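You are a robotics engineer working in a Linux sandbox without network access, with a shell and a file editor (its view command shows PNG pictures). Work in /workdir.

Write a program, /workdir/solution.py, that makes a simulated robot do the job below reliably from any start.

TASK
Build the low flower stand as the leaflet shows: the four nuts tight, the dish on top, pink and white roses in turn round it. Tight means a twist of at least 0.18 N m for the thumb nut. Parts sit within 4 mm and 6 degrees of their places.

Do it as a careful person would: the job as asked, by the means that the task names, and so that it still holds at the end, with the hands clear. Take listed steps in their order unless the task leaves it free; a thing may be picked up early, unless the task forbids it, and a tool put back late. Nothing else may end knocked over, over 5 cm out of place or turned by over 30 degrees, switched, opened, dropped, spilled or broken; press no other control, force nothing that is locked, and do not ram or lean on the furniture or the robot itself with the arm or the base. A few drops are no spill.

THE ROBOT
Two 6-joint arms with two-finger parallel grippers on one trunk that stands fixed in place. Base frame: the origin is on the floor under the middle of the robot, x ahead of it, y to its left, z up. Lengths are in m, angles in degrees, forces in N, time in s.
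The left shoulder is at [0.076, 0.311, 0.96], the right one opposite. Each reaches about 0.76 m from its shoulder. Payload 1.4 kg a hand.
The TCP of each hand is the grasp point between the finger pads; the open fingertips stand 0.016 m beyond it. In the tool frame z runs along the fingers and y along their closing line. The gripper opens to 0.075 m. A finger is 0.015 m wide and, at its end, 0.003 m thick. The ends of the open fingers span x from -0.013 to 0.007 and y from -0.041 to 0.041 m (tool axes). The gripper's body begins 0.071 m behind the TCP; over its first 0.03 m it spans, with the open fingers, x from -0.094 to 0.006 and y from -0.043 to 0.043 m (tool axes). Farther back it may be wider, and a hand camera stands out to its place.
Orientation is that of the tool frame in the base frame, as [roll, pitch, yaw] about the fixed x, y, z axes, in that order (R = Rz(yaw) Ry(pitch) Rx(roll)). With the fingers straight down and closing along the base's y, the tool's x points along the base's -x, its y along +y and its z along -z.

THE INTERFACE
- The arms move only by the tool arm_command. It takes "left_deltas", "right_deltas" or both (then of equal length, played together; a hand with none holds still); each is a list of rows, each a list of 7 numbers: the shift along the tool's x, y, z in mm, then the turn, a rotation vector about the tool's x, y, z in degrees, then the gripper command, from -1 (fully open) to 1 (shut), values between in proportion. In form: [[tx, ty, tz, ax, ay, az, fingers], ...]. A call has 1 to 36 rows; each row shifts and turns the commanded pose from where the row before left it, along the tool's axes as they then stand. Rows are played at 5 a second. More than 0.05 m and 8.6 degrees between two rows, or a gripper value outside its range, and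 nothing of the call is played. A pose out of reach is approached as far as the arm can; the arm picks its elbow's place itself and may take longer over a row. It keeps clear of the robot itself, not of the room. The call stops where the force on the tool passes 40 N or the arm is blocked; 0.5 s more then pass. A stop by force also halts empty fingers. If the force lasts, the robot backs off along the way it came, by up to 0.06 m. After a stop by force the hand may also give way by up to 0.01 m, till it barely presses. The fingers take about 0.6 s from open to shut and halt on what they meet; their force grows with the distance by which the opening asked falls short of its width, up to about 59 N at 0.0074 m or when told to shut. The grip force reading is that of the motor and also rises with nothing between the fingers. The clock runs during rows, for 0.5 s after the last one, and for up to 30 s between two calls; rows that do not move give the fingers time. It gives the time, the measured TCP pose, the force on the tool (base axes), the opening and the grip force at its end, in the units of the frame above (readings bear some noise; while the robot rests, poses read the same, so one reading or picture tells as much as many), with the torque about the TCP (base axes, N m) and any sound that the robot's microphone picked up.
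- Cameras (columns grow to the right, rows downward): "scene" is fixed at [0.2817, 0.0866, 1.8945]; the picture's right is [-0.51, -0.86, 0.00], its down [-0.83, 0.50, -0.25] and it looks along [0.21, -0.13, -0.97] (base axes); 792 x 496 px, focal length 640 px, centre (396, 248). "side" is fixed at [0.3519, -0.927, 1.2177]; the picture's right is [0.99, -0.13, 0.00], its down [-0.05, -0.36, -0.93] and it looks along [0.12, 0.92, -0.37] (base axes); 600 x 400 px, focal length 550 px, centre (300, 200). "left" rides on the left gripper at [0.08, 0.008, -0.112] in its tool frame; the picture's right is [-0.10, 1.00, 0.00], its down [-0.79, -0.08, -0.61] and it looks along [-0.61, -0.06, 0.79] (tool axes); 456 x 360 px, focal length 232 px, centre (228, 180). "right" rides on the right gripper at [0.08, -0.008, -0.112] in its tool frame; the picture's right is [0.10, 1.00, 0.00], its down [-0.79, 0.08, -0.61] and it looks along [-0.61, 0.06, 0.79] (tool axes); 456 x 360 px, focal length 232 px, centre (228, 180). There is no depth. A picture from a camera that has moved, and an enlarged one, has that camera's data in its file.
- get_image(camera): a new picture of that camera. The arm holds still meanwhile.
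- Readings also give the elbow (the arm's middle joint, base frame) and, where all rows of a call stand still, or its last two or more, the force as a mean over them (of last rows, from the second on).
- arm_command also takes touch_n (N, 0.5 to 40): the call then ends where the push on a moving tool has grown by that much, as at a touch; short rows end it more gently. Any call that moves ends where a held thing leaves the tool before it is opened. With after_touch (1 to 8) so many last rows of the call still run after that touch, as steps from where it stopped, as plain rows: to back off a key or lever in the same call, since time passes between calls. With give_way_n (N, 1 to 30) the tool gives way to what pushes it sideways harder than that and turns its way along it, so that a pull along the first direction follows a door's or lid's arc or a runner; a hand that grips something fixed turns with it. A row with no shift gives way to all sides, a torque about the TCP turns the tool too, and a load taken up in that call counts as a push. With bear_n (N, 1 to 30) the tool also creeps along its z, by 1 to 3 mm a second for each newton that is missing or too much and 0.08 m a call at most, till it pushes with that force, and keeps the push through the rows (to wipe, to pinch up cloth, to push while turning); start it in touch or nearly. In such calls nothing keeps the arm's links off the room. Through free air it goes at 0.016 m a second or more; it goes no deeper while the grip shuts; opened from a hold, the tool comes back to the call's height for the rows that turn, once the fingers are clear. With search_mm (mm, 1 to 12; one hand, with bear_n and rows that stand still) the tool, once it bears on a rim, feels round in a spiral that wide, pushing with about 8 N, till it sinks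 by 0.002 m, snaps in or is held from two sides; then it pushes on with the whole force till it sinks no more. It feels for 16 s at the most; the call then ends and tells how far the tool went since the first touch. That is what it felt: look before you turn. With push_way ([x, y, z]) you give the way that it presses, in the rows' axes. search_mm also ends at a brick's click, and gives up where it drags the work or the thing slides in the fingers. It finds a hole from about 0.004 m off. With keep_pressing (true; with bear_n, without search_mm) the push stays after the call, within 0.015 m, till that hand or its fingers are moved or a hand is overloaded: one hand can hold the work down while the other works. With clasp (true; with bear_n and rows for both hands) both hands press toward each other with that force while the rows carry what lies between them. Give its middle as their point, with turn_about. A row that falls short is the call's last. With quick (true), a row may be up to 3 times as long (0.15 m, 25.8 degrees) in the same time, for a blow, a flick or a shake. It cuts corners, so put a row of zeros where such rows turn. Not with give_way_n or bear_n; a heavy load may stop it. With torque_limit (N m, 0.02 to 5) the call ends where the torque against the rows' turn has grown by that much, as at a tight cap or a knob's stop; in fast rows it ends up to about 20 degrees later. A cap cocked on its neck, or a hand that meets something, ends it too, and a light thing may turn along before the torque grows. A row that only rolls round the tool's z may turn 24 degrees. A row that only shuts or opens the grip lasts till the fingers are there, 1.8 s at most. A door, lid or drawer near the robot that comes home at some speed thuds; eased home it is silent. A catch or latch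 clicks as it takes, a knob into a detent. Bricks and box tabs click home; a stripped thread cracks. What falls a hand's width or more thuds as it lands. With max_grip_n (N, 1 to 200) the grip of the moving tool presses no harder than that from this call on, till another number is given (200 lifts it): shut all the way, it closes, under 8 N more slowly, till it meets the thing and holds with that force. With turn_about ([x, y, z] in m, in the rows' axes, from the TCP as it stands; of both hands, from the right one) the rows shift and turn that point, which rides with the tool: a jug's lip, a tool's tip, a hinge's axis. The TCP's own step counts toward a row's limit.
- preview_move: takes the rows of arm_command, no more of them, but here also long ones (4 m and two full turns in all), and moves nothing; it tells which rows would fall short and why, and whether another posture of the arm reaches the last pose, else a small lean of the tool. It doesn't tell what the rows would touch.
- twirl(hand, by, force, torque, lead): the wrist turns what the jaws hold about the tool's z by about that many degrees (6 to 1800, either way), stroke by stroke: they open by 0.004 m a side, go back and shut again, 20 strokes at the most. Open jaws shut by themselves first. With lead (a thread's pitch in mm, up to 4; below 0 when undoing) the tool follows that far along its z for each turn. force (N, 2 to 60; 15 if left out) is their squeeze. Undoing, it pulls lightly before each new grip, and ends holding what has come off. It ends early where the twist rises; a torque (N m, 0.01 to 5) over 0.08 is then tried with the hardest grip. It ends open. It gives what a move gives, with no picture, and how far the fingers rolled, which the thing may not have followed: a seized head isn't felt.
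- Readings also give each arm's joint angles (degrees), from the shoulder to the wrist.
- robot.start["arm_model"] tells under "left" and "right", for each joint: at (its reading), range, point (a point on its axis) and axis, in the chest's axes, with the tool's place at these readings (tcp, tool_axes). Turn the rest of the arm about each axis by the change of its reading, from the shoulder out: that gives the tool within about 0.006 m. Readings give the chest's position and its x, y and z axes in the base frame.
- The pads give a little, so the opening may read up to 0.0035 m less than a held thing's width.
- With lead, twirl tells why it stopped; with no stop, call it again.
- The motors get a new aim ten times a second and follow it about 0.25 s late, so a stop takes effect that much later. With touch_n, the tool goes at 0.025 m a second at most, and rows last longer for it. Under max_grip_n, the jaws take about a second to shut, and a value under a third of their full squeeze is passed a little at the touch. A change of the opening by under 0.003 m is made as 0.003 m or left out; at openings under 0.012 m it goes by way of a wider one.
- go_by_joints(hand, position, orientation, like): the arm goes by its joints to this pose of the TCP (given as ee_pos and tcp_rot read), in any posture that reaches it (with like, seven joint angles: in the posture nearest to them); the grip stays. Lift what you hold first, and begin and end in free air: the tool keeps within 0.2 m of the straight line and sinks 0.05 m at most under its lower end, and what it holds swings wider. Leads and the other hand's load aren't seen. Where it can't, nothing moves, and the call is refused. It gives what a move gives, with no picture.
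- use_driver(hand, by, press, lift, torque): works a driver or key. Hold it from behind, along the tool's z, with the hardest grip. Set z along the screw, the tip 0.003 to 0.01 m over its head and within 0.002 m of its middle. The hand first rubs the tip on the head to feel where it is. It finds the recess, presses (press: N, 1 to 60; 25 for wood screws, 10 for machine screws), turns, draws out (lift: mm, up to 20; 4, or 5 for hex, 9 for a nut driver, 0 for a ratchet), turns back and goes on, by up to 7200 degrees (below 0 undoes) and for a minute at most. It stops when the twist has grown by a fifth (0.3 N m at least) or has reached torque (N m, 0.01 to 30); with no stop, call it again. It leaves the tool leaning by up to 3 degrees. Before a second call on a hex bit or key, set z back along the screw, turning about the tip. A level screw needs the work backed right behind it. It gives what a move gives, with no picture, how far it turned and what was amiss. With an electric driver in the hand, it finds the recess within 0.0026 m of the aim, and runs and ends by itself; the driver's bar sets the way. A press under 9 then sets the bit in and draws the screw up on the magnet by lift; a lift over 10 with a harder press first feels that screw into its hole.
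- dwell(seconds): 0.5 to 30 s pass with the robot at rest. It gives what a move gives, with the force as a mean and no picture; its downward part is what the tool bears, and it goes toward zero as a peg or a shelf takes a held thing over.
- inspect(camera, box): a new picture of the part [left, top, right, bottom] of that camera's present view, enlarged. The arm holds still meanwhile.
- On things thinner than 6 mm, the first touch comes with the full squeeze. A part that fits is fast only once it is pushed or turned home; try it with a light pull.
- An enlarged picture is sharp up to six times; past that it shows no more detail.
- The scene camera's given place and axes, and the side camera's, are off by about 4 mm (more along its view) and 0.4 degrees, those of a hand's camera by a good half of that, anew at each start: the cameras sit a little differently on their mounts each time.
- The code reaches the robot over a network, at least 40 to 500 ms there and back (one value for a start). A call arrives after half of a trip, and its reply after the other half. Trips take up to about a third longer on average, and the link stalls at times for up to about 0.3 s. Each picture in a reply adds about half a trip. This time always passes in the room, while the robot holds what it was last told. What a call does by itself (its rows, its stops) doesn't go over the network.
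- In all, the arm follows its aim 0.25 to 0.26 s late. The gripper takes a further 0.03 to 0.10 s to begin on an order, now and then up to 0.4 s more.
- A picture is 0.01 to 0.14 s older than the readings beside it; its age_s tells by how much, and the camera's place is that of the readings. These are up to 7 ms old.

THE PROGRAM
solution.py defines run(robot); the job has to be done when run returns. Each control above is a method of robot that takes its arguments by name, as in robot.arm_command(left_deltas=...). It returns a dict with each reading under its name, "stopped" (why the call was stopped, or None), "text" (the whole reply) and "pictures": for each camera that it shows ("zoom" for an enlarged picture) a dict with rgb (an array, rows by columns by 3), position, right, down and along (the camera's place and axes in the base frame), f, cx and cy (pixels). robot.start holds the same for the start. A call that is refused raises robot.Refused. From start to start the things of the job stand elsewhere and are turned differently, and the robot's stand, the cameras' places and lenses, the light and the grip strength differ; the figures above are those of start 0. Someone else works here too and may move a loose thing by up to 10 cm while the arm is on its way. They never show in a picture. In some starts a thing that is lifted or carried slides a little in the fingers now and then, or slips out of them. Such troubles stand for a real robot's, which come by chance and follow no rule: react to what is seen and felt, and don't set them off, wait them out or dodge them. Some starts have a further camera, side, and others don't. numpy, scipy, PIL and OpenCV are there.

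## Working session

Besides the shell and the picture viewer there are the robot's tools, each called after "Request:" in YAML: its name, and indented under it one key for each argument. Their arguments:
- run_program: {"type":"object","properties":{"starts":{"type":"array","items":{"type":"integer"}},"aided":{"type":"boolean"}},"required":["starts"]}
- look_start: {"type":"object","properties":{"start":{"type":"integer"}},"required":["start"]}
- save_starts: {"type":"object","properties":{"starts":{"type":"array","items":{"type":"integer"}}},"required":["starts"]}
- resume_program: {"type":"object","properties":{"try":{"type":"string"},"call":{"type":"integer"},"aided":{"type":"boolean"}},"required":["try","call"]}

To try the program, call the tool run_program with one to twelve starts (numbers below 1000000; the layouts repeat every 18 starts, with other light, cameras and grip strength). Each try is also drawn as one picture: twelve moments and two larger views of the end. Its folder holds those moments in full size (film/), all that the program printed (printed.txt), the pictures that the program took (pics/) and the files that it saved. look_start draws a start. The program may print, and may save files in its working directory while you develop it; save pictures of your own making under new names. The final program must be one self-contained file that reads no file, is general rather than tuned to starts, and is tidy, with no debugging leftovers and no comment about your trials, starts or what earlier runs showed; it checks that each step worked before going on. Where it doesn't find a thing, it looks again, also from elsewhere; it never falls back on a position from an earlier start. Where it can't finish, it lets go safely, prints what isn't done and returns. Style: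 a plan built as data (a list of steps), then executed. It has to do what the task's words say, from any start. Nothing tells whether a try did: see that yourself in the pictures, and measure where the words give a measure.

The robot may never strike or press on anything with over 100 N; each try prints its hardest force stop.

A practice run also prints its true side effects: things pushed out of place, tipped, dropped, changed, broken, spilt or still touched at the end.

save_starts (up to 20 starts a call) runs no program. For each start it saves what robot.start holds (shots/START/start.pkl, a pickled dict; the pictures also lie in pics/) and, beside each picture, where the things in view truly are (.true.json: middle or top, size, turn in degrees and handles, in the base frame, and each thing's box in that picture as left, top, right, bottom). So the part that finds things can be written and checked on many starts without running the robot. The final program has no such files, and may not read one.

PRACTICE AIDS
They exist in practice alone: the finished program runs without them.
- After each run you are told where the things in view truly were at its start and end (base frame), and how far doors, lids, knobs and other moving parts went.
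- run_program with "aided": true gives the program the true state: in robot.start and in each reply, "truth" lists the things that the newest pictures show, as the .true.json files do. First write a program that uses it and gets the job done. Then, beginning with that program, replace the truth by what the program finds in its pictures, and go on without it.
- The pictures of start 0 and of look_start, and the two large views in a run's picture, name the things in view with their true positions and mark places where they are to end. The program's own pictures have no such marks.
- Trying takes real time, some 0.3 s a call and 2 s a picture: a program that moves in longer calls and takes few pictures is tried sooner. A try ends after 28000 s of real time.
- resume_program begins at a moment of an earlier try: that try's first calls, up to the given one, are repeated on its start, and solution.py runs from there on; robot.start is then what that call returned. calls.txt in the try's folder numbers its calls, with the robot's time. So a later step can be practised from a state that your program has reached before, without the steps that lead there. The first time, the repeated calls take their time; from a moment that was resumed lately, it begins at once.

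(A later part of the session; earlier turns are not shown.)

Request:
run_program:
  starts: [65,66,67,68,69,70,71,72,73,74,75,76]
  aided: true

```text
start 65: the program crashed; ended at 0 s after 0 calls; force stops 0; side effects: none; picture: runs/040_start65/film.png
truly, at the start (base frame, m): gilt post middle [0.554, 0.175, 0.84], turned -76.0 degrees; gilt post middle [0.501, 0.162, 0.84], turned -76.0 degrees; gilt post middle [0.449, 0.149, 0.84], turned -76.0 degrees; gilt post middle [0.396, 0.136, 0.84], turned -76.0 degrees; gilt top plate middle [0.687, 0.334, 0.751], turned -106.0 degrees; flower dish middle [0.638, -0.204, 0.792], turned -96.0 degrees; pink silk rose middle [0.471, -0.183, 0.776], turned -82.0 degrees; white silk rose middle [0.412, -0.191, 0.776], turned -82.0 degrees; pink silk rose middle [0.479, -0.243, 0.776], turned -82.0 degrees; white silk rose middle [0.419, -0.251, 0.776], turned -82.0 degrees; pink silk rose middle [0.487, -0.302, 0.776], turned -82.0 degrees; white silk rose middle [0.427, -0.31, 0.776], turned -82.0 degrees; pink silk rose middle [0.495, -0.362, 0.776], turned -82.0 degrees; white silk rose middle [0.435, -0.37, 0.776], turned -82.0 degrees; thumb nut middle [0.47, 0.254, 0.751], turned -111.0 degrees; thumb nut middle [0.399, 0.347, 0.751], turned -87.0 degrees
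truly, at the end (base frame, m): gilt post middle [0.554, 0.175, 0.84], turned -76.0 degrees; gilt post middle [0.501, 0.162, 0.84], turned -76.0 degrees; gilt post middle [0.449, 0.149, 0.84], turned -76.0 degrees; gilt post middle [0.396, 0.136, 0.84], turned -76.0 degrees; gilt top plate middle [0.687, 0.334, 0.751], turned -106.0 degrees; flower dish middle [0.638, -0.204, 0.792], turned -96.0 degrees; pink silk rose middle [0.471, -0.183, 0.776], turned -82.0 degrees; white silk rose middle [0.412, -0.191, 0.776], turned -82.0 degrees; pink silk rose middle [0.479, -0.243, 0.776], turned -82.0 degrees; white silk rose middle [0.419, -0.251, 0.776], turned -82.0 degrees; pink silk rose middle [0.487, -0.302, 0.776], turned -82.0 degrees; white silk rose middle [0.427, -0.31, 0.776], turned -82.0 degrees; pink silk rose middle [0.495, -0.362, 0.776], turned -82.0 degrees; white silk rose middle [0.435, -0.37, 0.776], turned -82.0 degrees; thumb nut middle [0.47, 0.254, 0.751], turned -111.0 degrees; thumb nut middle [0.399, 0.347, 0.751], turned -87.0 degrees
Traceback (most recent call last):
  File "solution.py", line 2264, in run
    checkpoint(w,name);t=CLOCK[0];fresh[0]=True
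    ~~~~~~~~~~^^^^^^^^
  File "solution.py", line 1519, in checkpoint
    open('ck%d.pkl' % CALLS[0], 'wb').write(dumps(w)); LOG('CHECKPOINT', note)
                                            ~~~~~^^^
  File "solution.py", line 1513, in dumps
    f = io.BytesIO(); _P(f).dump(o); return f.getvalue()
                      ~~~~~~~~~~^^^
_pickle.PicklingError: Can't pickle <class '<run_path>.Dropper'>: import of module '<run_path>' failed

start 66: the program crashed; ended at 0 s after 0 calls; force stops 0; side effects: none; picture: runs/040_start66/film.png
truly, at the start (base frame, m): gilt post middle [0.633, 0.186, 0.84], turned -91.0 degrees; gilt post middle [0.579, 0.187, 0.84], turned -91.0 degrees; gilt post middle [0.525, 0.188, 0.84], turned -91.0 degrees; gilt post middle [0.471, 0.189, 0.84], turned -91.0 degrees; gilt top plate middle [0.64, 0.335, 0.751], turned -95.0 degrees; flower dish middle [0.634, -0.228, 0.792], turned -86.0 degrees; pink silk rose middle [0.479, -0.163, 0.776], turned -101.0 degrees; white silk rose middle [0.42, -0.151, 0.776], turned -101.0 degrees; pink silk rose middle [0.468, -0.222, 0.776], turned -101.0 degrees; white silk rose middle [0.409, -0.21, 0.776], turned -101.0 degrees; pink silk rose middle [0.456, -0.281, 0.776], turned -101.0 degrees; white silk rose middle [0.397, -0.269, 0.776], turned -101.0 degrees; pink silk rose middle [0.445, -0.34, 0.776], turned -101.0 degrees; white silk rose middle [0.386, -0.328, 0.776], turned -101.0 degrees; thumb nut middle [0.399, 0.328, 0.751], turned -120.0 degrees; thumb nut middle [0.462, 0.369, 0.751], turned -92.0 degrees
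truly, at the end (base frame, m): gilt post middle [0.633, 0.186, 0.84], turned -91.0 degrees; gilt post middle [0.579, 0.187, 0.84], turned -91.0 degrees; gilt post middle [0.525, 0.188, 0.84], turned -91.0 degrees; gilt post middle [0.471, 0.189, 0.84], turned -91.0 degrees; gilt top plate middle [0.64, 0.335, 0.751], turned -95.0 degrees; flower dish middle [0.634, -0.228, 0.792], turned -86.0 degrees; pink silk rose middle [0.479, -0.163, 0.776], turned -101.0 degrees; white silk rose middle [0.42, -0.151, 0.776], turned -101.0 degrees; pink silk rose middle [0.468, -0.222, 0.776], turned -101.0 degrees; white silk rose middle [0.409, -0.21, 0.776], turned -101.0 degrees; pink silk rose middle [0.456, -0.281, 0.776], turned -101.0 degrees; white silk rose middle [0.397, -0.269, 0.776], turned -101.0 degrees; pink silk rose middle [0.445, -0.34, 0.776], turned -101.0 degrees; white silk rose middle [0.386, -0.328, 0.776], turned -101.0 degrees; thumb nut middle [0.399, 0.328, 0.751], turned -120.0 degrees; thumb nut middle [0.462, 0.369, 0.751], turned -92.0 degrees
Traceback (most recent call last):
  File "solution.py", line 2264, in run
    checkpoint(w,name);t=CLOCK[0];fresh[0]=True
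    ~~~~~~~~~~^^^^^^^^
  File "solution.py", line 1519, in checkpoint
    open('ck%d.pkl' % CALLS[0], 'wb').write(dumps(w)); LOG('CHECKPOINT', note)
                                            ~~~~~^^^
  File "solution.py", line 1513, in dumps
    f = io.BytesIO(); _P(f).dump(o); return f.getvalue()
                      ~~~~~~~~~~^^^
_pickle.PicklingError: Can't pickle <class '<run_path>.Dropper'>: import of module '<run_path>' failed

start 67: the program crashed; ended at 0 s after 0 calls; force stops 0; side effects: none; picture: runs/040_start67/film.png
truly, at the start (base frame, m): gilt post middle [0.636, 0.161, 0.84], turned -99.0 degrees; gilt post middle [0.583, 0.17, 0.84], turned -99.0 degrees; gilt post middle [0.529, 0.179, 0.84], turned -99.0 degrees; gilt post middle [0.476, 0.188, 0.84], turned -99.0 degrees; gilt top plate middle [0.639, 0.336, 0.751], turned -89.0 degrees; flower dish middle [0.624, -0.233, 0.792], turned -101.0 degrees; pink silk rose middle [0.473, -0.154, 0.776], turned -100.0 degrees; white silk rose middle [0.414, -0.143, 0.776], turned -100.0 degrees; pink silk rose middle [0.463, -0.213, 0.776], turned -100.0 degrees; white silk rose middle [0.404, -0.202, 0.776], turned -100.0 degrees; pink silk rose middle [0.452, -0.272, 0.776], turned -100.0 degrees; white silk rose middle [0.393, -0.261, 0.776], turned -100.0 degrees; pink silk rose middle [0.442, -0.331, 0.776], turned -100.0 degrees; white silk rose middle [0.383, -0.321, 0.776], turned -100.0 degrees; thumb nut middle [0.371, 0.261, 0.751], turned -122.0 degrees; thumb nut middle [0.494, 0.408, 0.751], turned -102.0 degrees
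truly, at the end (base frame, m): gilt post middle [0.636, 0.161, 0.84], turned -99.0 degrees; gilt post middle [0.583, 0.17, 0.84], turned -99.0 degrees; gilt post middle [0.529, 0.179, 0.84], turned -99.0 degrees; gilt post middle [0.476, 0.188, 0.84], turned -99.0 degrees; gilt top plate middle [0.639, 0.336, 0.751], turned -89.0 degrees; flower dish middle [0.624, -0.233, 0.792], turned -101.0 degrees; pink silk rose middle [0.473, -0.154, 0.776], turned -100.0 degrees; white silk rose middle [0.414, -0.143, 0.776], turned -100.0 degrees; pink silk rose middle [0.463, -0.213, 0.776], turned -100.0 degrees; white silk rose middle [0.404, -0.202, 0.776], turned -100.0 degrees; pink silk rose middle [0.452, -0.272, 0.776], turned -100.0 degrees; white silk rose middle [0.393, -0.261, 0.776], turned -100.0 degrees; pink silk rose middle [0.442, -0.331, 0.776], turned -100.0 degrees; white silk rose middle [0.383, -0.321, 0.776], turned -100.0 degrees; thumb nut middle [0.371, 0.261, 0.751], turned -122.0 degrees; thumb nut middle [0.494, 0.408, 0.751], turned -102.0 degrees
Traceback (most recent call last):
  File "solution.py", line 2264, in run
    checkpoint(w,name);t=CLOCK[0];fresh[0]=True
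    ~~~~~~~~~~^^^^^^^^
  File "solution.py", line 1519, in checkpoint
    open('ck%d.pkl' % CALLS[0], 'wb').write(dumps(w)); LOG('CHECKPOINT', note)
                                            ~~~~~^^^
  File "solution.py", line 1513, in dumps
    f = io.BytesIO(); _P(f).dump(o); return f.getvalue()
                      ~~~~~~~~~~^^^
_pickle.PicklingError: Can't pickle <class '<run_path>.Dropper'>: import of module '<run_path>' failed

start 68: the program crashed; ended at 0 s after 0 calls; force stops 0; side effects: none; picture: runs/040_start68/film.png
truly, at the start (base frame, m): gilt post middle [0.527, 0.225, 0.84], turned -49.0 degrees; gilt post middle [0.487, 0.189, 0.84], turned -49.0 degrees; gilt post middle [0.446, 0.153, 0.84], turned -49.0 degrees; gilt post middle [0.405, 0.118, 0.84], turned -49.0 degrees; gilt top plate middle [0.436, 0.355, 0.751], turned -56.0 degrees; flower dish middle [0.727, -0.112, 0.792], turned -20.0 degrees; pink silk rose middle [0.528, -0.166, 0.776], turned -35.0 degrees; white silk rose middle [0.494, -0.215, 0.776], turned -35.0 degrees; pink silk rose middle [0.577, -0.2, 0.776], turned -35.0 degrees; white silk rose middle [0.543, -0.25, 0.776], turned -35.0 degrees; pink silk rose middle [0.627, -0.234, 0.776], turned -35.0 degrees; white silk rose middle [0.593, -0.284, 0.776], turned -35.0 degrees; pink silk rose middle [0.676, -0.268, 0.776], turned -35.0 degrees; white silk rose middle [0.642, -0.318, 0.776], turned -35.0 degrees; thumb nut middle [0.32, 0.114, 0.751], turned -40.0 degrees; thumb nut middle [0.252, 0.178, 0.751], turned -35.0 degrees
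truly, at the end (base frame, m): gilt post middle [0.527, 0.225, 0.84], turned -49.0 degrees; gilt post middle [0.487, 0.189, 0.84], turned -49.0 degrees; gilt post middle [0.446, 0.153, 0.84], turned -49.0 degrees; gilt post middle [0.405, 0.118, 0.84], turned -49.0 degrees; gilt top plate middle [0.436, 0.355, 0.751], turned -56.0 degrees; flower dish middle [0.727, -0.112, 0.792], turned -20.0 degrees; pink silk rose middle [0.528, -0.166, 0.776], turned -35.0 degrees; white silk rose middle [0.494, -0.215, 0.776], turned -35.0 degrees; pink silk rose middle [0.577, -0.2, 0.776], turned -35.0 degrees; white silk rose middle [0.543, -0.25, 0.776], turned -35.0 degrees; pink silk rose middle [0.627, -0.234, 0.776], turned -35.0 degrees; white silk rose middle [0.593, -0.284, 0.776], turned -35.0 degrees; pink silk rose middle [0.676, -0.268, 0.776], turned -35.0 degrees; white silk rose middle [0.642, -0.318, 0.776], turned -35.0 degrees; thumb nut middle [0.32, 0.114, 0.751], turned -40.0 degrees; thumb nut middle [0.252, 0.178, 0.751], turned -35.0 degrees
Traceback (most recent call last):
  File "solution.py", line 2264, in run
    checkpoint(w,name);t=CLOCK[0];fresh[0]=True
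    ~~~~~~~~~~^^^^^^^^
  File "solution.py", line 1519, in checkpoint
    open('ck%d.pkl' % CALLS[0], 'wb').write(dumps(w)); LOG('CHECKPOINT', note)
                                            ~~~~~^^^
  File "solution.py", line 1513, in dumps
    f = io.BytesIO(); _P(f).dump(o); return f.getvalue()
                      ~~~~~~~~~~^^^
_pickle.PicklingError: Can't pickle <class '<run_path>.Dropper'>: import of module '<run_path>' failed

start 69: the program crashed; ended at 0 s after 0 calls; force stops 0; side effects: none; picture: runs/040_start69/film.png
truly, at the start (base frame, m): gilt post middle [0.571, 0.155, 0.84], turned -86.0 degrees; gilt post middle [0.517, 0.151, 0.84], turned -86.0 degrees; gilt post middle [0.464, 0.147, 0.84], turned -86.0 degrees; gilt post middle [0.41, 0.143, 0.84], turned -86.0 degrees; gilt top plate middle [0.64, 0.329, 0.751], turned -79.0 degrees; flower dish middle [0.647, -0.246, 0.792], turned -93.0 degrees; pink silk rose middle [0.473, -0.131, 0.776], turned -83.0 degrees; white silk rose middle [0.413, -0.138, 0.776], turned -83.0 degrees; pink silk rose middle [0.48, -0.19, 0.776], turned -83.0 degrees; white silk rose middle [0.42, -0.197, 0.776], turned -83.0 degrees; pink silk rose middle [0.487, -0.25, 0.776], turned -83.0 degrees; white silk rose middle [0.428, -0.257, 0.776], turned -83.0 degrees; pink silk rose middle [0.494, -0.309, 0.776], turned -83.0 degrees; white silk rose middle [0.435, -0.317, 0.776], turned -83.0 degrees; thumb nut middle [0.363, 0.22, 0.751], turned -123.0 degrees; thumb nut middle [0.485, 0.395, 0.751], turned -58.0 degrees
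truly, at the end (base frame, m): gilt post middle [0.571, 0.155, 0.84], turned -86.0 degrees; gilt post middle [0.517, 0.151, 0.84], turned -86.0 degrees; gilt post middle [0.464, 0.147, 0.84], turned -86.0 degrees; gilt post middle [0.41, 0.143, 0.84], turned -86.0 degrees; gilt top plate middle [0.64, 0.329, 0.751], turned -79.0 degrees; flower dish middle [0.647, -0.246, 0.792], turned -93.0 degrees; pink silk rose middle [0.473, -0.131, 0.776], turned -83.0 degrees; white silk rose middle [0.413, -0.138, 0.776], turned -83.0 degrees; pink silk rose middle [0.48, -0.19, 0.776], turned -83.0 degrees; white silk rose middle [0.42, -0.197, 0.776], turned -83.0 degrees; pink silk rose middle [0.487, -0.25, 0.776], turned -83.0 degrees; white silk rose middle [0.428, -0.257, 0.776], turned -83.0 degrees; pink silk rose middle [0.494, -0.309, 0.776], turned -83.0 degrees; white silk rose middle [0.435, -0.317, 0.776], turned -83.0 degrees; thumb nut middle [0.363, 0.22, 0.751], turned -123.0 degrees; thumb nut middle [0.485, 0.395, 0.751], turned -58.0 degrees
Traceback (most recent call last):
  File "solution.py", line 2264, in run
    checkpoint(w,name);t=CLOCK[0];fresh[0]=True
    ~~~~~~~~~~^^^^^^^^
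  File "solution.py", line 1519, in checkpoint
    open('ck%d.pkl' % CALLS[0], 'wb').write(dumps(w)); LOG('CHECKPOINT', note)
                                            ~~~~~^^^
  File "solution.py", line 1513, in dumps
    f = io.BytesIO(); _P(f).dump(o); return f.getvalue()
                      ~~~~~~~~~~^^^
_pickle.PicklingError: Can't pickle <class '<run_path>.Dropper'>: import of module '<run_path>' failed

start 70: the program crashed; ended at 0 s after 0 calls; force stops 0; side effects: none; picture: runs/040_start70/film.png
truly, at the start (base frame, m): gilt post middle [0.701, 0.221, 0.84], turned -85.0 degrees; gilt post middle [0.647, 0.216, 0.84], turned -85.0 degrees; gilt post middle [0.594, 0.211, 0.84], turned -85.0 degrees; gilt post middle [0.54, 0.206, 0.84], turned -85.0 degrees; gilt top plate middle [0.648, 0.366, 0.751], turned -102.0 degrees; flower dish middle [0.65, -0.13, 0.792], turned -89.0 degrees; pink silk rose middle [0.495, -0.113, 0.776], turned -110.0 degrees; white silk rose middle [0.438, -0.092, 0.776], turned -110.0 degrees; pink silk rose middle [0.474, -0.169, 0.776], turned -110.0 degrees; white silk rose middle [0.417, -0.148, 0.776], turned -110.0 degrees; pink silk rose middle [0.453, -0.225, 0.776], turned -110.0 degrees; white silk rose middle [0.397, -0.204, 0.776], turned -110.0 degrees; pink silk rose middle [0.432, -0.281, 0.776], turned -110.0 degrees; white silk rose middle [0.376, -0.26, 0.776], turned -110.0 degrees; thumb nut middle [0.394, 0.371, 0.751], turned -127.0 degrees; thumb nut middle [0.458, 0.405, 0.751], turned -60.0 degrees
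truly, at the end (base frame, m): gilt post middle [0.701, 0.221, 0.84], turned -85.0 degrees; gilt post middle [0.647, 0.216, 0.84], turned -85.0 degrees; gilt post middle [0.594, 0.211, 0.84], turned -85.0 degrees; gilt post middle [0.54, 0.206, 0.84], turned -85.0 degrees; gilt top plate middle [0.648, 0.366, 0.751], turned -102.0 degrees; flower dish middle [0.65, -0.13, 0.792], turned -89.0 degrees; pink silk rose middle [0.495, -0.113, 0.776], turned -110.0 degrees; white silk rose middle [0.438, -0.092, 0.776], turned -110.0 degrees; pink silk rose middle [0.474, -0.169, 0.776], turned -110.0 degrees; white silk rose middle [0.417, -0.148, 0.776], turned -110.0 degrees; pink silk rose middle [0.453, -0.225, 0.776], turned -110.0 degrees; white silk rose middle [0.397, -0.204, 0.776], turned -110.0 degrees; pink silk rose middle [0.432, -0.281, 0.776], turned -110.0 degrees; white silk rose middle [0.376, -0.26, 0.776], turned -110.0 degrees; thumb nut middle [0.394, 0.371, 0.751], turned -127.0 degrees; thumb nut middle [0.458, 0.405, 0.751], turned -60.0 degrees
Traceback (most recent call last):
  File "solution.py", line 2264, in run
    checkpoint(w,name);t=CLOCK[0];fresh[0]=True
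    ~~~~~~~~~~^^^^^^^^
  File "solution.py", line 1519, in checkpoint
    open('ck%d.pkl' % CALLS[0], 'wb').write(dumps(w)); LOG('CHECKPOINT', note)
                                            ~~~~~^^^
  File "solution.py", line 1513, in dumps
    f = io.BytesIO(); _P(f).dump(o); return f.getvalue()
                      ~~~~~~~~~~^^^
_pickle.PicklingError: Can't pickle <class '<run_path>.Dropper'>: import of module '<run_path>' failed

start 71: the program crashed; ended at 0 s after 0 calls; force stops 0; side effects: none; picture: runs/040_start71/film.png
truly, at the start (base frame, m): gilt post middle [0.564, 0.162, 0.84], turned -96.0 degrees; gilt post middle [0.51, 0.168, 0.84], turned -96.0 degrees; gilt post middle [0.457, 0.173, 0.84], turned -96.0 degrees; gilt post middle [0.403, 0.178, 0.84], turned -96.0 degrees; gilt top plate middle [0.677, 0.325, 0.751], turned -101.0 degrees; flower dish middle [0.637, -0.209, 0.792], turned -84.0 degrees; pink silk rose middle [0.493, -0.164, 0.776], turned -94.0 degrees; white silk rose middle [0.433, -0.159, 0.776], turned -94.0 degrees; pink silk rose middle [0.489, -0.224, 0.776], turned -94.0 degrees; white silk rose middle [0.429, -0.219, 0.776], turned -94.0 degrees; pink silk rose middle [0.485, -0.283, 0.776], turned -94.0 degrees; white silk rose middle [0.425, -0.279, 0.776], turned -94.0 degrees; pink silk rose middle [0.48, -0.343, 0.776], turned -94.0 degrees; white silk rose middle [0.42, -0.339, 0.776], turned -94.0 degrees; thumb nut middle [0.371, 0.292, 0.751], turned -88.0 degrees; thumb nut middle [0.447, 0.354, 0.751], turned -76.0 degrees
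truly, at the end (base frame, m): gilt post middle [0.564, 0.162, 0.84], turned -96.0 degrees; gilt post middle [0.51, 0.168, 0.84], turned -96.0 degrees; gilt post middle [0.457, 0.173, 0.84], turned -96.0 degrees; gilt post middle [0.403, 0.178, 0.84], turned -96.0 degrees; gilt top plate middle [0.677, 0.325, 0.751], turned -101.0 degrees; flower dish middle [0.637, -0.209, 0.792], turned -84.0 degrees; pink silk rose middle [0.493, -0.164, 0.776], turned -94.0 degrees; white silk rose middle [0.433, -0.159, 0.776], turned -94.0 degrees; pink silk rose middle [0.489, -0.224, 0.776], turned -94.0 degrees; white silk rose middle [0.429, -0.219, 0.776], turned -94.0 degrees; pink silk rose middle [0.485, -0.283, 0.776], turned -94.0 degrees; white silk rose middle [0.425, -0.279, 0.776], turned -94.0 degrees; pink silk rose middle [0.48, -0.343, 0.776], turned -94.0 degrees; white silk rose middle [0.42, -0.339, 0.776], turned -94.0 degrees; thumb nut middle [0.371, 0.292, 0.751], turned -88.0 degrees; thumb nut middle [0.447, 0.354, 0.751], turned -76.0 degrees
Traceback (most recent call last):
  File "solution.py", line 2264, in run
    checkpoint(w,name);t=CLOCK[0];fresh[0]=True
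    ~~~~~~~~~~^^^^^^^^
  File "solution.py", line 1519, in checkpoint
    open('ck%d.pkl' % CALLS[0], 'wb').write(dumps(w)); LOG('CHECKPOINT', note)
                                            ~~~~~^^^
  File "solution.py", line 1513, in dumps
    f = io.BytesIO(); _P(f).dump(o); return f.getvalue()
                      ~~~~~~~~~~^^^
_pickle.PicklingError: Can't pickle <class '<run_path>.Dropper'>: import of module '<run_path>' failed

start 72: the program crashed; ended at 0 s after 0 calls; force stops 0; side effects: none; picture: runs/040_start72/film.png
truly, at the start (base frame, m): gilt post middle [0.706, 0.147, 0.84], turned -105.0 degrees; gilt post middle [0.654, 0.161, 0.84], turned -105.0 degrees; gilt post middle [0.601, 0.175, 0.84], turned -105.0 degrees; gilt post middle [0.549, 0.188, 0.84], turned -105.0 degrees; gilt top plate middle [0.651, 0.359, 0.751], turned -97.0 degrees; flower dish middle [0.657, -0.215, 0.792], turned -105.0 degrees; pink silk rose middle [0.425, -0.165, 0.776], turned -79.0 degrees; white silk rose middle [0.367, -0.176, 0.776], turned -79.0 degrees; pink silk rose middle [0.437, -0.223, 0.776], turned -79.0 degrees; white silk rose middle [0.378, -0.235, 0.776], turned -79.0 degrees; pink silk rose middle [0.449, -0.282, 0.776], turned -79.0 degrees; white silk rose middle [0.39, -0.294, 0.776], turned -79.0 degrees; pink silk rose middle [0.461, -0.341, 0.776], turned -79.0 degrees; white silk rose middle [0.402, -0.353, 0.776], turned -79.0 degrees; thumb nut middle [0.398, 0.273, 0.751], turned -77.0 degrees; thumb nut middle [0.508, 0.386, 0.751], turned -116.0 degrees
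truly, at the end (base frame, m): gilt post middle [0.706, 0.147, 0.84], turned -105.0 degrees; gilt post middle [0.654, 0.161, 0.84], turned -105.0 degrees; gilt post middle [0.601, 0.175, 0.84], turned -105.0 degrees; gilt post middle [0.549, 0.188, 0.84], turned -105.0 degrees; gilt top plate middle [0.651, 0.359, 0.751], turned -97.0 degrees; flower dish middle [0.657, -0.215, 0.792], turned -105.0 degrees; pink silk rose middle [0.425, -0.165, 0.776], turned -79.0 degrees; white silk rose middle [0.367, -0.176, 0.776], turned -79.0 degrees; pink silk rose middle [0.437, -0.223, 0.776], turned -79.0 degrees; white silk rose middle [0.378, -0.235, 0.776], turned -79.0 degrees; pink silk rose middle [0.449, -0.282, 0.776], turned -79.0 degrees; white silk rose middle [0.39, -0.294, 0.776], turned -79.0 degrees; pink silk rose middle [0.461, -0.341, 0.776], turned -79.0 degrees; white silk rose middle [0.402, -0.353, 0.776], turned -79.0 degrees; thumb nut middle [0.398, 0.273, 0.751], turned -77.0 degrees; thumb nut middle [0.508, 0.386, 0.751], turned -116.0 degrees
Traceback (most recent call last):
  File "solution.py", line 2264, in run
    checkpoint(w,name);t=CLOCK[0];fresh[0]=True
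    ~~~~~~~~~~^^^^^^^^
  File "solution.py", line 1519, in checkpoint
    open('ck%d.pkl' % CALLS[0], 'wb').write(dumps(w)); LOG('CHECKPOINT', note)
                                            ~~~~~^^^
  File "solution.py", line 1513, in dumps
    f = io.BytesIO(); _P(f).dump(o); return f.getvalue()
                      ~~~~~~~~~~^^^
_pickle.PicklingError: Can't pickle <class '<run_path>.Dropper'>: import of module '<run_path>' failed

start 73: the program crashed; ended at 0 s after 0 calls; force stops 0; side effects: none; picture: runs/040_start73/film.png
truly, at the start (base frame, m): gilt post middle [0.608, 0.16, 0.84], turned -85.0 degrees; gilt post middle [0.555, 0.155, 0.84], turned -85.0 degrees; gilt post middle [0.501, 0.151, 0.84], turned -85.0 degrees; gilt post middle [0.447, 0.146, 0.84], turned -85.0 degrees; gilt top plate middle [0.664, 0.331, 0.751], turned -104.0 degrees; flower dish middle [0.637, -0.203, 0.792], turned -97.0 degrees; pink silk rose middle [0.489, -0.199, 0.776], turned -105.0 degrees; white silk rose middle [0.431, -0.183, 0.776], turned -105.0 degrees; pink silk rose middle [0.473, -0.257, 0.776], turned -105.0 degrees; white silk rose middle [0.415, -0.241, 0.776], turned -105.0 degrees; pink silk rose middle [0.457, -0.314, 0.776], turned -105.0 degrees; white silk rose middle [0.399, -0.298, 0.776], turned -105.0 degrees; pink silk rose middle [0.441, -0.372, 0.776], turned -105.0 degrees; white silk rose middle [0.383, -0.356, 0.776], turned -105.0 degrees; thumb nut middle [0.376, 0.232, 0.751], turned -104.0 degrees; thumb nut middle [0.398, 0.376, 0.751], turned -85.0 degrees
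truly, at the end (base frame, m): gilt post middle [0.608, 0.16, 0.84], turned -85.0 degrees; gilt post middle [0.555, 0.155, 0.84], turned -85.0 degrees; gilt post middle [0.501, 0.151, 0.84], turned -85.0 degrees; gilt post middle [0.447, 0.146, 0.84], turned -85.0 degrees; gilt top plate middle [0.664, 0.331, 0.751], turned -104.0 degrees; flower dish middle [0.637, -0.203, 0.792], turned -97.0 degrees; pink silk rose middle [0.489, -0.199, 0.776], turned -105.0 degrees; white silk rose middle [0.431, -0.183, 0.776], turned -105.0 degrees; pink silk rose middle [0.473, -0.257, 0.776], turned -105.0 degrees; white silk rose middle [0.415, -0.241, 0.776], turned -105.0 degrees; pink silk rose middle [0.457, -0.314, 0.776], turned -105.0 degrees; white silk rose middle [0.399, -0.298, 0.776], turned -105.0 degrees; pink silk rose middle [0.441, -0.372, 0.776], turned -105.0 degrees; white silk rose middle [0.383, -0.356, 0.776], turned -105.0 degrees; thumb nut middle [0.376, 0.232, 0.751], turned -104.0 degrees; thumb nut middle [0.398, 0.376, 0.751], turned -85.0 degrees
Traceback (most recent call last):
  File "solution.py", line 2264, in run
    checkpoint(w,name);t=CLOCK[0];fresh[0]=True
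    ~~~~~~~~~~^^^^^^^^
  File "solution.py", line 1519, in checkpoint
    open('ck%d.pkl' % CALLS[0], 'wb').write(dumps(w)); LOG('CHECKPOINT', note)
                                            ~~~~~^^^
  File "solution.py", line 1513, in dumps
    f = io.BytesIO(); _P(f).dump(o); return f.getvalue()
                      ~~~~~~~~~~^^^
_pickle.PicklingError: Can't pickle <class '<run_path>.Dropper'>: import of module '<run_path>' failed

start 74: the program crashed; ended at 0 s after 0 calls; force stops 0; side effects: none; picture: runs/040_start74/film.png
truly, at the start (base frame, m): gilt post middle [0.644, 0.158, 0.84], turned -98.0 degrees; gilt post middle [0.591, 0.165, 0.84], turned -98.0 degrees; gilt post middle [0.537, 0.173, 0.84], turned -98.0 degrees; gilt post middle [0.484, 0.18, 0.84], turned -98.0 degrees; gilt top plate middle [0.719, 0.33, 0.751], turned -77.0 degrees; flower dish middle [0.646, -0.225, 0.792], turned -105.0 degrees; pink silk rose middle [0.48, -0.153, 0.776], turned -91.0 degrees; white silk rose middle [0.42, -0.153, 0.776], turned -91.0 degrees; pink silk rose middle [0.479, -0.213, 0.776], turned -91.0 degrees; white silk rose middle [0.419, -0.213, 0.776], turned -91.0 degrees; pink silk rose middle [0.478, -0.273, 0.776], turned -91.0 degrees; white silk rose middle [0.418, -0.273, 0.776], turned -91.0 degrees; pink silk rose middle [0.478, -0.333, 0.776], turned -91.0 degrees; white silk rose middle [0.418, -0.333, 0.776], turned -91.0 degrees; thumb nut middle [0.367, 0.275, 0.751], turned -90.0 degrees; thumb nut middle [0.436, 0.386, 0.751], turned -100.0 degrees
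truly, at the end (base frame, m): gilt post middle [0.644, 0.158, 0.84], turned -98.0 degrees; gilt post middle [0.591, 0.165, 0.84], turned -98.0 degrees; gilt post middle [0.537, 0.173, 0.84], turned -98.0 degrees; gilt post middle [0.484, 0.18, 0.84], turned -98.0 degrees; gilt top plate middle [0.719, 0.33, 0.751], turned -77.0 degrees; flower dish middle [0.646, -0.225, 0.792], turned -105.0 degrees; pink silk rose middle [0.48, -0.153, 0.776], turned -91.0 degrees; white silk rose middle [0.42, -0.153, 0.776], turned -91.0 degrees; pink silk rose middle [0.479, -0.213, 0.776], turned -91.0 degrees; white silk rose middle [0.419, -0.213, 0.776], turned -91.0 degrees; pink silk rose middle [0.478, -0.273, 0.776], turned -91.0 degrees; white silk rose middle [0.418, -0.273, 0.776], turned -91.0 degrees; pink silk rose middle [0.478, -0.333, 0.776], turned -91.0 degrees; white silk rose middle [0.418, -0.333, 0.776], turned -91.0 degrees; thumb nut middle [0.367, 0.275, 0.751], turned -90.0 degrees; thumb nut middle [0.436, 0.386, 0.751], turned -100.0 degrees
Traceback (most recent call last):
  File "solution.py", line 2264, in run
    checkpoint(w,name);t=CLOCK[0];fresh[0]=True
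    ~~~~~~~~~~^^^^^^^^
  File "solution.py", line 1519, in checkpoint
    open('ck%d.pkl' % CALLS[0], 'wb').write(dumps(w)); LOG('CHECKPOINT', note)
                                            ~~~~~^^^
  File "solution.py", line 1513, in dumps
    f = io.BytesIO(); _P(f).dump(o); return f.getvalue()
                      ~~~~~~~~~~^^^
_pickle.PicklingError: Can't pickle <class '<run_path>.Dropper'>: import of module '<run_path>' failed

start 75: the program crashed; ended at 0 s after 0 calls; force stops 0; side effects: none; picture: runs/040_start75/film.png
truly, at the start (base frame, m): gilt post middle [0.71, 0.162, 0.84], turned -92.0 degrees; gilt post middle [0.656, 0.164, 0.84], turned -92.0 degrees; gilt post middle [0.602, 0.166, 0.84], turned -92.0 degrees; gilt post middle [0.548, 0.167, 0.84], turned -92.0 degrees; gilt top plate middle [0.642, 0.316, 0.751], turned -74.0 degrees; flower dish middle [0.631, -0.189, 0.792], turned -90.0 degrees; pink silk rose middle [0.508, -0.219, 0.776], turned -107.0 degrees; white silk rose middle [0.451, -0.201, 0.776], turned -107.0 degrees; pink silk rose middle [0.49, -0.276, 0.776], turned -107.0 degrees; white silk rose middle [0.433, -0.258, 0.776], turned -107.0 degrees; pink silk rose middle [0.472, -0.333, 0.776], turned -107.0 degrees; white silk rose middle [0.415, -0.315, 0.776], turned -107.0 degrees; pink silk rose middle [0.454, -0.39, 0.776], turned -107.0 degrees; white silk rose middle [0.397, -0.372, 0.776], turned -107.0 degrees; thumb nut middle [0.405, 0.194, 0.751], turned -52.0 degrees; thumb nut middle [0.353, 0.275, 0.751], turned -93.0 degrees
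truly, at the end (base frame, m): gilt post middle [0.71, 0.162, 0.84], turned -92.0 degrees; gilt post middle [0.656, 0.164, 0.84], turned -92.0 degrees; gilt post middle [0.602, 0.166, 0.84], turned -92.0 degrees; gilt post middle [0.548, 0.167, 0.84], turned -92.0 degrees; gilt top plate middle [0.642, 0.316, 0.751], turned -74.0 degrees; flower dish middle [0.631, -0.189, 0.792], turned -90.0 degrees; pink silk rose middle [0.508, -0.219, 0.776], turned -107.0 degrees; white silk rose middle [0.451, -0.201, 0.776], turned -107.0 degrees; pink silk rose middle [0.49, -0.276, 0.776], turned -107.0 degrees; white silk rose middle [0.433, -0.258, 0.776], turned -107.0 degrees; pink silk rose middle [0.472, -0.333, 0.776], turned -107.0 degrees; white silk rose middle [0.415, -0.315, 0.776], turned -107.0 degrees; pink silk rose middle [0.454, -0.39, 0.776], turned -107.0 degrees; white silk rose middle [0.397, -0.372, 0.776], turned -107.0 degrees; thumb nut middle [0.405, 0.194, 0.751], turned -52.0 degrees; thumb nut middle [0.353, 0.275, 0.751], turned -93.0 degrees
Traceback (most recent call last):
  File "solution.py", line 2264, in run
    checkpoint(w,name);t=CLOCK[0];fresh[0]=True
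    ~~~~~~~~~~^^^^^^^^
  File "solution.py", line 1519, in checkpoint
    open('ck%d.pkl' % CALLS[0], 'wb').write(dumps(w)); LOG('CHECKPOINT', note)
                                            ~~~~~^^^
  File "solution.py", line 1513, in dumps
    f = io.BytesIO(); _P(f).dump(o); return f.getvalue()
                      ~~~~~~~~~~^^^
_pickle.PicklingError: Can't pickle <class '<run_path>.Dropper'>: import of module '<run_path>' failed

start 76: the program crashed; ended at 0 s after 0 calls; force stops 0; side effects: none; picture: runs/040_start76/film.png
truly, at the start (base frame, m): gilt post middle [0.639, 0.169, 0.84], turned -80.0 degrees; gilt post middle [0.586, 0.16, 0.84], turned -80.0 degrees; gilt post middle [0.533, 0.15, 0.84], turned -80.0 degrees; gilt post middle [0.48, 0.141, 0.84], turned -80.0 degrees; gilt top plate middle [0.669, 0.364, 0.751], turned -94.0 degrees; flower dish middle [0.642, -0.183, 0.792], turned -94.0 degrees; pink silk rose middle [0.491, -0.137, 0.776], turned -99.0 degrees; white silk rose middle [0.432, -0.127, 0.776], turned -99.0 degrees; pink silk rose middle [0.481, -0.196, 0.776], turned -99.0 degrees; white silk rose middle [0.422, -0.186, 0.776], turned -99.0 degrees; pink silk rose middle [0.471, -0.255, 0.776], turned -99.0 degrees; white silk rose middle [0.412, -0.245, 0.776], turned -99.0 degrees; pink silk rose middle [0.462, -0.314, 0.776], turned -99.0 degrees; white silk rose middle [0.402, -0.305, 0.776], turned -99.0 degrees; thumb nut middle [0.447, 0.241, 0.751], turned -101.0 degrees; thumb nut middle [0.402, 0.308, 0.751], turned -81.0 degrees
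truly, at the end (base frame, m): gilt post middle [0.639, 0.169, 0.84], turned -80.0 degrees; gilt post middle [0.586, 0.16, 0.84], turned -80.0 degrees; gilt post middle [0.533, 0.15, 0.84], turned -80.0 degrees; gilt post middle [0.48, 0.141, 0.84], turned -80.0 degrees; gilt top plate middle [0.669, 0.364, 0.751], turned -94.0 degrees; flower dish middle [0.642, -0.183, 0.792], turned -94.0 degrees; pink silk rose middle [0.491, -0.137, 0.776], turned -99.0 degrees; white silk rose middle [0.432, -0.127, 0.776], turned -99.0 degrees; pink silk rose middle [0.481, -0.196, 0.776], turned -99.0 degrees; white silk rose middle [0.422, -0.186, 0.776], turned -99.0 degrees; pink silk rose middle [0.471, -0.255, 0.776], turned -99.0 degrees; white silk rose middle [0.412, -0.245, 0.776], turned -99.0 degrees; pink silk rose middle [0.462, -0.314, 0.776], turned -99.0 degrees; white silk rose middle [0.402, -0.305, 0.776], turned -99.0 degrees; thumb nut middle [0.447, 0.241, 0.751], turned -101.0 degrees; thumb nut middle [0.402, 0.308, 0.751], turned -81.0 degrees
Traceback (most recent call last):
  File "solution.py", line 2264, in run
    checkpoint(w,name);t=CLOCK[0];fresh[0]=True
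    ~~~~~~~~~~^^^^^^^^
  File "solution.py", line 1519, in checkpoint
    open('ck%d.pkl' % CALLS[0], 'wb').write(dumps(w)); LOG('CHECKPOINT', note)
                                            ~~~~~^^^
  File "solution.py", line 1513, in dumps
    f = io.BytesIO(); _P(f).dump(o); return f.getvalue()
                      ~~~~~~~~~~^^^
_pickle.PicklingError: Can't pickle <class '<run_path>.Dropper'>: import of module '<run_path>' failed
```

```bash
cd /workdir && ls && cat mk.sh && wc -l dev/*.py && cat dev/dbg.py && cat dev/e16.py
```

```text
dev
final.py
mk.sh
mont.py
pics
runs
shots
solution.py
start0
#!/bin/bash
cd /workdir/dev; cat geo.py vis.py chain.py parts.py find.py arm.py room.py dbg.py "$@" > ../solution.py
   215 dev/arm.py
    79 dev/chain.py
    94 dev/dbg.py
    58 dev/dims.py
    13 dev/e1.py
     3 dev/e10.py
    20 dev/e11.py
    37 dev/e12.py
     8 dev/e13.py
    13 dev/e14.py
    22 dev/e15.py
    42 dev/e16.py
    40 dev/e2.py
    31 dev/e3.py
    33 dev/e4.py
     9 dev/e5.py
    44 dev/e6.py
    29 dev/e7.py
    32 dev/e8.py
     6 dev/e9.py
    75 dev/find.py
    91 dev/geo.py
    73 dev/off.py
   102 dev/parts.py
   531 dev/room.py
   354 dev/vis.py
   687 dev/work.py
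   233 dev/work_old.py
  2974 total
def overlay(view, targets, bodies, scale=1, flip=False):
    im = cv2.resize(view.rgb.astype(np.uint8), None, fx=scale, fy=scale, interpolation=cv2.INTER_CUBIC)[:, :, ::-1].copy()
    for b in targets:
        P, W = view.outline(b, bodies)
        if not len(P): continue
        px, n, _, _ = view.trace(b, P, W)
        off, sure = view.find_edges(px, n, 1.0)
        for u, o, s in zip(px, off, sure):
            c = (255, 0, 0) if abs(o) < 1 and s > .2 else (255, 0, 255)
            cv2.circle(im, tuple(int(v) for v in ((u + .5) * scale - .5) * 16), 16, c, -1, cv2.LINE_AA, 4)
    return im[::-1, ::-1] if flip else im
def montage(ims, cols, name):
    h = max(i.shape[0] for i in ims); w = max(i.shape[1] for i in ims)
    W = np.zeros((h * ((len(ims) + cols - 1) // cols), w * cols, 3), np.uint8)
    for k, i in enumerate(ims): W[h * (k // cols):h * (k // cols) + i.shape[0], w * (k % cols):w * (k % cols) + i.shape[1]] = i
    cv2.imwrite(name, W)
import pickle, time
np.set_printoptions(precision=2, suppress=True, linewidth=220)
U = np.array([MM] * 3 + [DEG] * 3)
_log = []; _n = [0]; CALLS = [0]; CLOCK = [0]
def WALL(): LOG('wall', time.strftime('%H:%M:%S'), time.process_time())
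def LOG(*a):
    if not _log: _log.append(open('log.txt', 'w'))
    print('[%d %.0f]' % (CALLS[0], CLOCK[0]), *a, file=_log[0], flush=True)
def SHOW(name, views, targets, bodies=None):
    _n[0] += 1
    if not SHOWING[0]: return
    ims = [overlay(v, targets, targets if bodies is None else bodies, 2 if v.size[0] < 500 else 1, v.size[0] < 500) for v in views]
    montage(ims, min(len(ims), 2 if len(ims) < 5 else 3), 'd%03d_%s.jpg' % (_n[0], name))
class Counted:
    def __init__(s, r): s._r = r; s.start = r.start; s.Refused = r.Refused
    def __getattr__(s, k):
        if k.startswith('_'): raise AttributeError(k)
        def f(**kw):
            CALLS[0] += 1
            r = getattr(s._r, k)(**kw)
            if k in ('inspect', 'get_image'): TAPE.append({n: dict(p, rgb=cv2.imencode('.png', np.asarray(p['rgb']))[1]) for n, p in r['pictures'].items()})
            CLOCK[0] = r.get('clock', CLOCK[0])
            extra = {a: b for a, b in r.items() if not a.startswith(('left_', 'right_', 'chest', 'clock', 'text', 'pictures', 'stopped', 'truth')) and 'allow a turn' not in a and 'times; it' not in a and a != 'taken' and a != 'stops so far'}
            if r.get('stops so far', 0) != STOPS[0] and 'clock' in r: STOPS[0] = r.get('stops so far', 0); LOG('  text', k, r['text'][:300])
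            if r.get('stopped') or extra: LOG('  !!', k, r.get('stopped'), extra)
            return r
        return f
KEEP = []; STOPS = [0]; SHOWING = [1]
def keep(name, view, room):
    KEEP.append(dict(name=name, rgb=view.rgb.astype(np.uint8), f=view.f, cx=view.centre[0] + .5, cy=view.centre[1] + .5, cam=view.camera.T, things=[(t.name, t.T) for t in room.things], hands=[(a.hand.T, a.opening) for a in room.arms]))
    pickle.dump(KEEP, open('keep.pkl', 'wb'))
    cv2.imwrite('k%03d_%s.png' % (len(KEEP), name), view.rgb.astype(np.uint8)[::-1, ::-1, ::-1] if view.size[0] < 500 else view.rgb.astype(np.uint8)[:, :, ::-1])
import io
OWN = ('Builder', 'Work', 'Room', 'Arm', 'Body', 'View', 'Chain', 'Shape', 'Counted')
class _P(pickle.Pickler):
    def persistent_id(s, o):
        if type(o).__name__ in ('Counted', 'Fake'): return 'ROBOT'
        if type(o).__name__ == 'Shape':
            for n, sh in SHAPES.items():
                if sh is o: return 'shape:' + n
        return o.__name__ if isinstance(o, type) and o.__name__ in OWN else None
    def reducer_override(s, o):
        if type(o).__name__ in OWN:
            d = {k: v for k, v in o.__dict__.items() if k not in ('views', 'reply', 'surface')}
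            if d.get('earlier') is not None: d['earlier'] = d['earlier'].astype(np.uint8)
            if type(o).__name__ == 'View': d.update(rgb=None, smooth=None, maps=None)
            return (object.__new__, (type(o),), d)
        return NotImplemented
def dumps(o):
    f = io.BytesIO(); _P(f).dump(o); return f.getvalue()
def loads(b, robot):
    class Un(pickle.Unpickler):
        def persistent_load(s, n): return robot if n == 'ROBOT' else SHAPES[n[6:]] if n.startswith('shape:') else globals()[n]
    return Un(io.BytesIO(b)).load()
def checkpoint(w, note=''):
    open('ck%d.pkl' % CALLS[0], 'wb').write(dumps(w)); LOG('CHECKPOINT', note)
def restore(robot, run, call):
    import glob
    CALLS[0] = call
    return loads(open(glob.glob('/workdir/runs/%s*/ck%d.pkl' % (run, call))[0], 'rb').read(), robot)
TAPE = []
def taped(f):
    def g(*a, **k):
        e = a[0].earlier; a[0].earlier = None; state = dumps((a, k)); a[0].earlier = e; TAPE.clear()
        try: return f(*a, **k)
        finally: pickle.dump((f.__name__, state, list(TAPE)), open('lk%d.pkl' % CALLS[0], 'wb'))
    return g
Room.look = taped(Room.look); Room.slide_of = taped(Room.slide_of)
class Stop(Exception): pass
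def go(w,steps,finish=True):
    for name,*step in steps:
        checkpoint(w,name);t=CLOCK[0]
        if w.do(*step): LOG('DONE',name,round(CLOCK[0]-t))
        else:
            LOG('FAILED',name);print('FAILED',name);checkpoint(w,'failed');break
    for t in w.room.things: t.lost=False
    if finish: w.do(Builder.clear_away)
    checkpoint(w,'end');WALL()
class Dropper(Counted):
    """practice only: lets a carried part fall at a random row, to try the recovery"""
    w=None;plan={};pending=None
    def arm_command(s,**k):
        f=Counted.__getattr__(s,'arm_command');arm=s.w and s.w.holding()
        key=arm and arm.side+'_deltas'
        if arm and key in k and s.pending is not None and len(k[key])>=6:
            if s.pending>0: s.pending-=1;return f(**k)
            s.pending=None;rows=[list(r) for r in k[key]];r=int(s.rng.integers(2,len(rows)-1));rows=rows[:r+3]
            for row in rows[r:]: row[6]=float(np.clip(1-2*(arm.opening+9*MM)/WIDE,-1,1))
            rows+=[[0,0,0,0,0,0,rows[-1][6]],[0,0,0,0,0,0,arm.fingers],[0,0,0,0,0,0,arm.fingers]]
            k[key]=rows[:36];reply=dict(f(**k));reply['stopped']='the held thing left the tool'
            LOG('DROP',arm.held.name,r,len(rows),reply[arm.side+'_ee_pos']);s.truth(arm.held.name)
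            return reply
        return f(**k)
    def truth(s,name):
        s.dwell(seconds=1.5);r=s.get_image(camera='scene')
        LOG('TRUTH',[np.round(x['centre'],3).tolist() for x in r.get('truth',[]) if name in x['name']])
def run(robot):
    seed=int(abs(robot.start['left_ee_pos'][0])*1e5+abs(robot.start['right_ee_pos'][1])*1e6)
    robot=Dropper(robot);robot.rng=rng=np.random.default_rng(seed);WALL()
    w=robot.w=Builder(Room(robot));posts=rng.random()<.3
    quota={'post':4 if posts else 0,'plate':1,'nut':2,'dish':1,'rose':6};LOG('QUOTA',quota);fresh=[True]
    grip=Handling.grip
    def gr(self,arm,part,g):
        grip(self,arm,part,g)
        if fresh[0] and quota[part.name]>0:
            quota[part.name]-=1;fresh[0]=False;robot.pending=int(rng.random()>.25)
    Handling.grip=gr
    def nut(self,number):
        place=self.on_base(self.sockets[number]+UP*(SOCKET_FLOOR+SHOULDER+PLATE_TOP))
        if not self.fitted('nut',place):
            arm=self.start_nut(place);arm.open_to(46*MM);arm.glide(backed(arm.hand.T,.05))
    steps=PLAN[:5] if posts else PLAN[:6]+[('nut a',nut,0),('nut b',nut,3)]+PLAN[10:17]
    for name,*step in steps:
        checkpoint(w,name);t=CLOCK[0];fresh[0]=True
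        if w.do(*step): LOG('DONE',name,round(CLOCK[0]-t));continue
        LOG('FAILED',name);print('FAILED',name);checkpoint(w,'failed');robot.truth(name.split()[0] if name[0]!='t' else 'rose' if 'rose' in name else name.split()[1])
        if name in('the plate','the dish') or w.holding(): break
        for p in [p for p in w.room.things if p.name in('post','nut','rose') and (p.lost or astray(p))]: w.room.things.remove(p)
    for t in w.room.things: t.lost=False
    robot.pending=None;w.do(Builder.clear_away);WALL()
```

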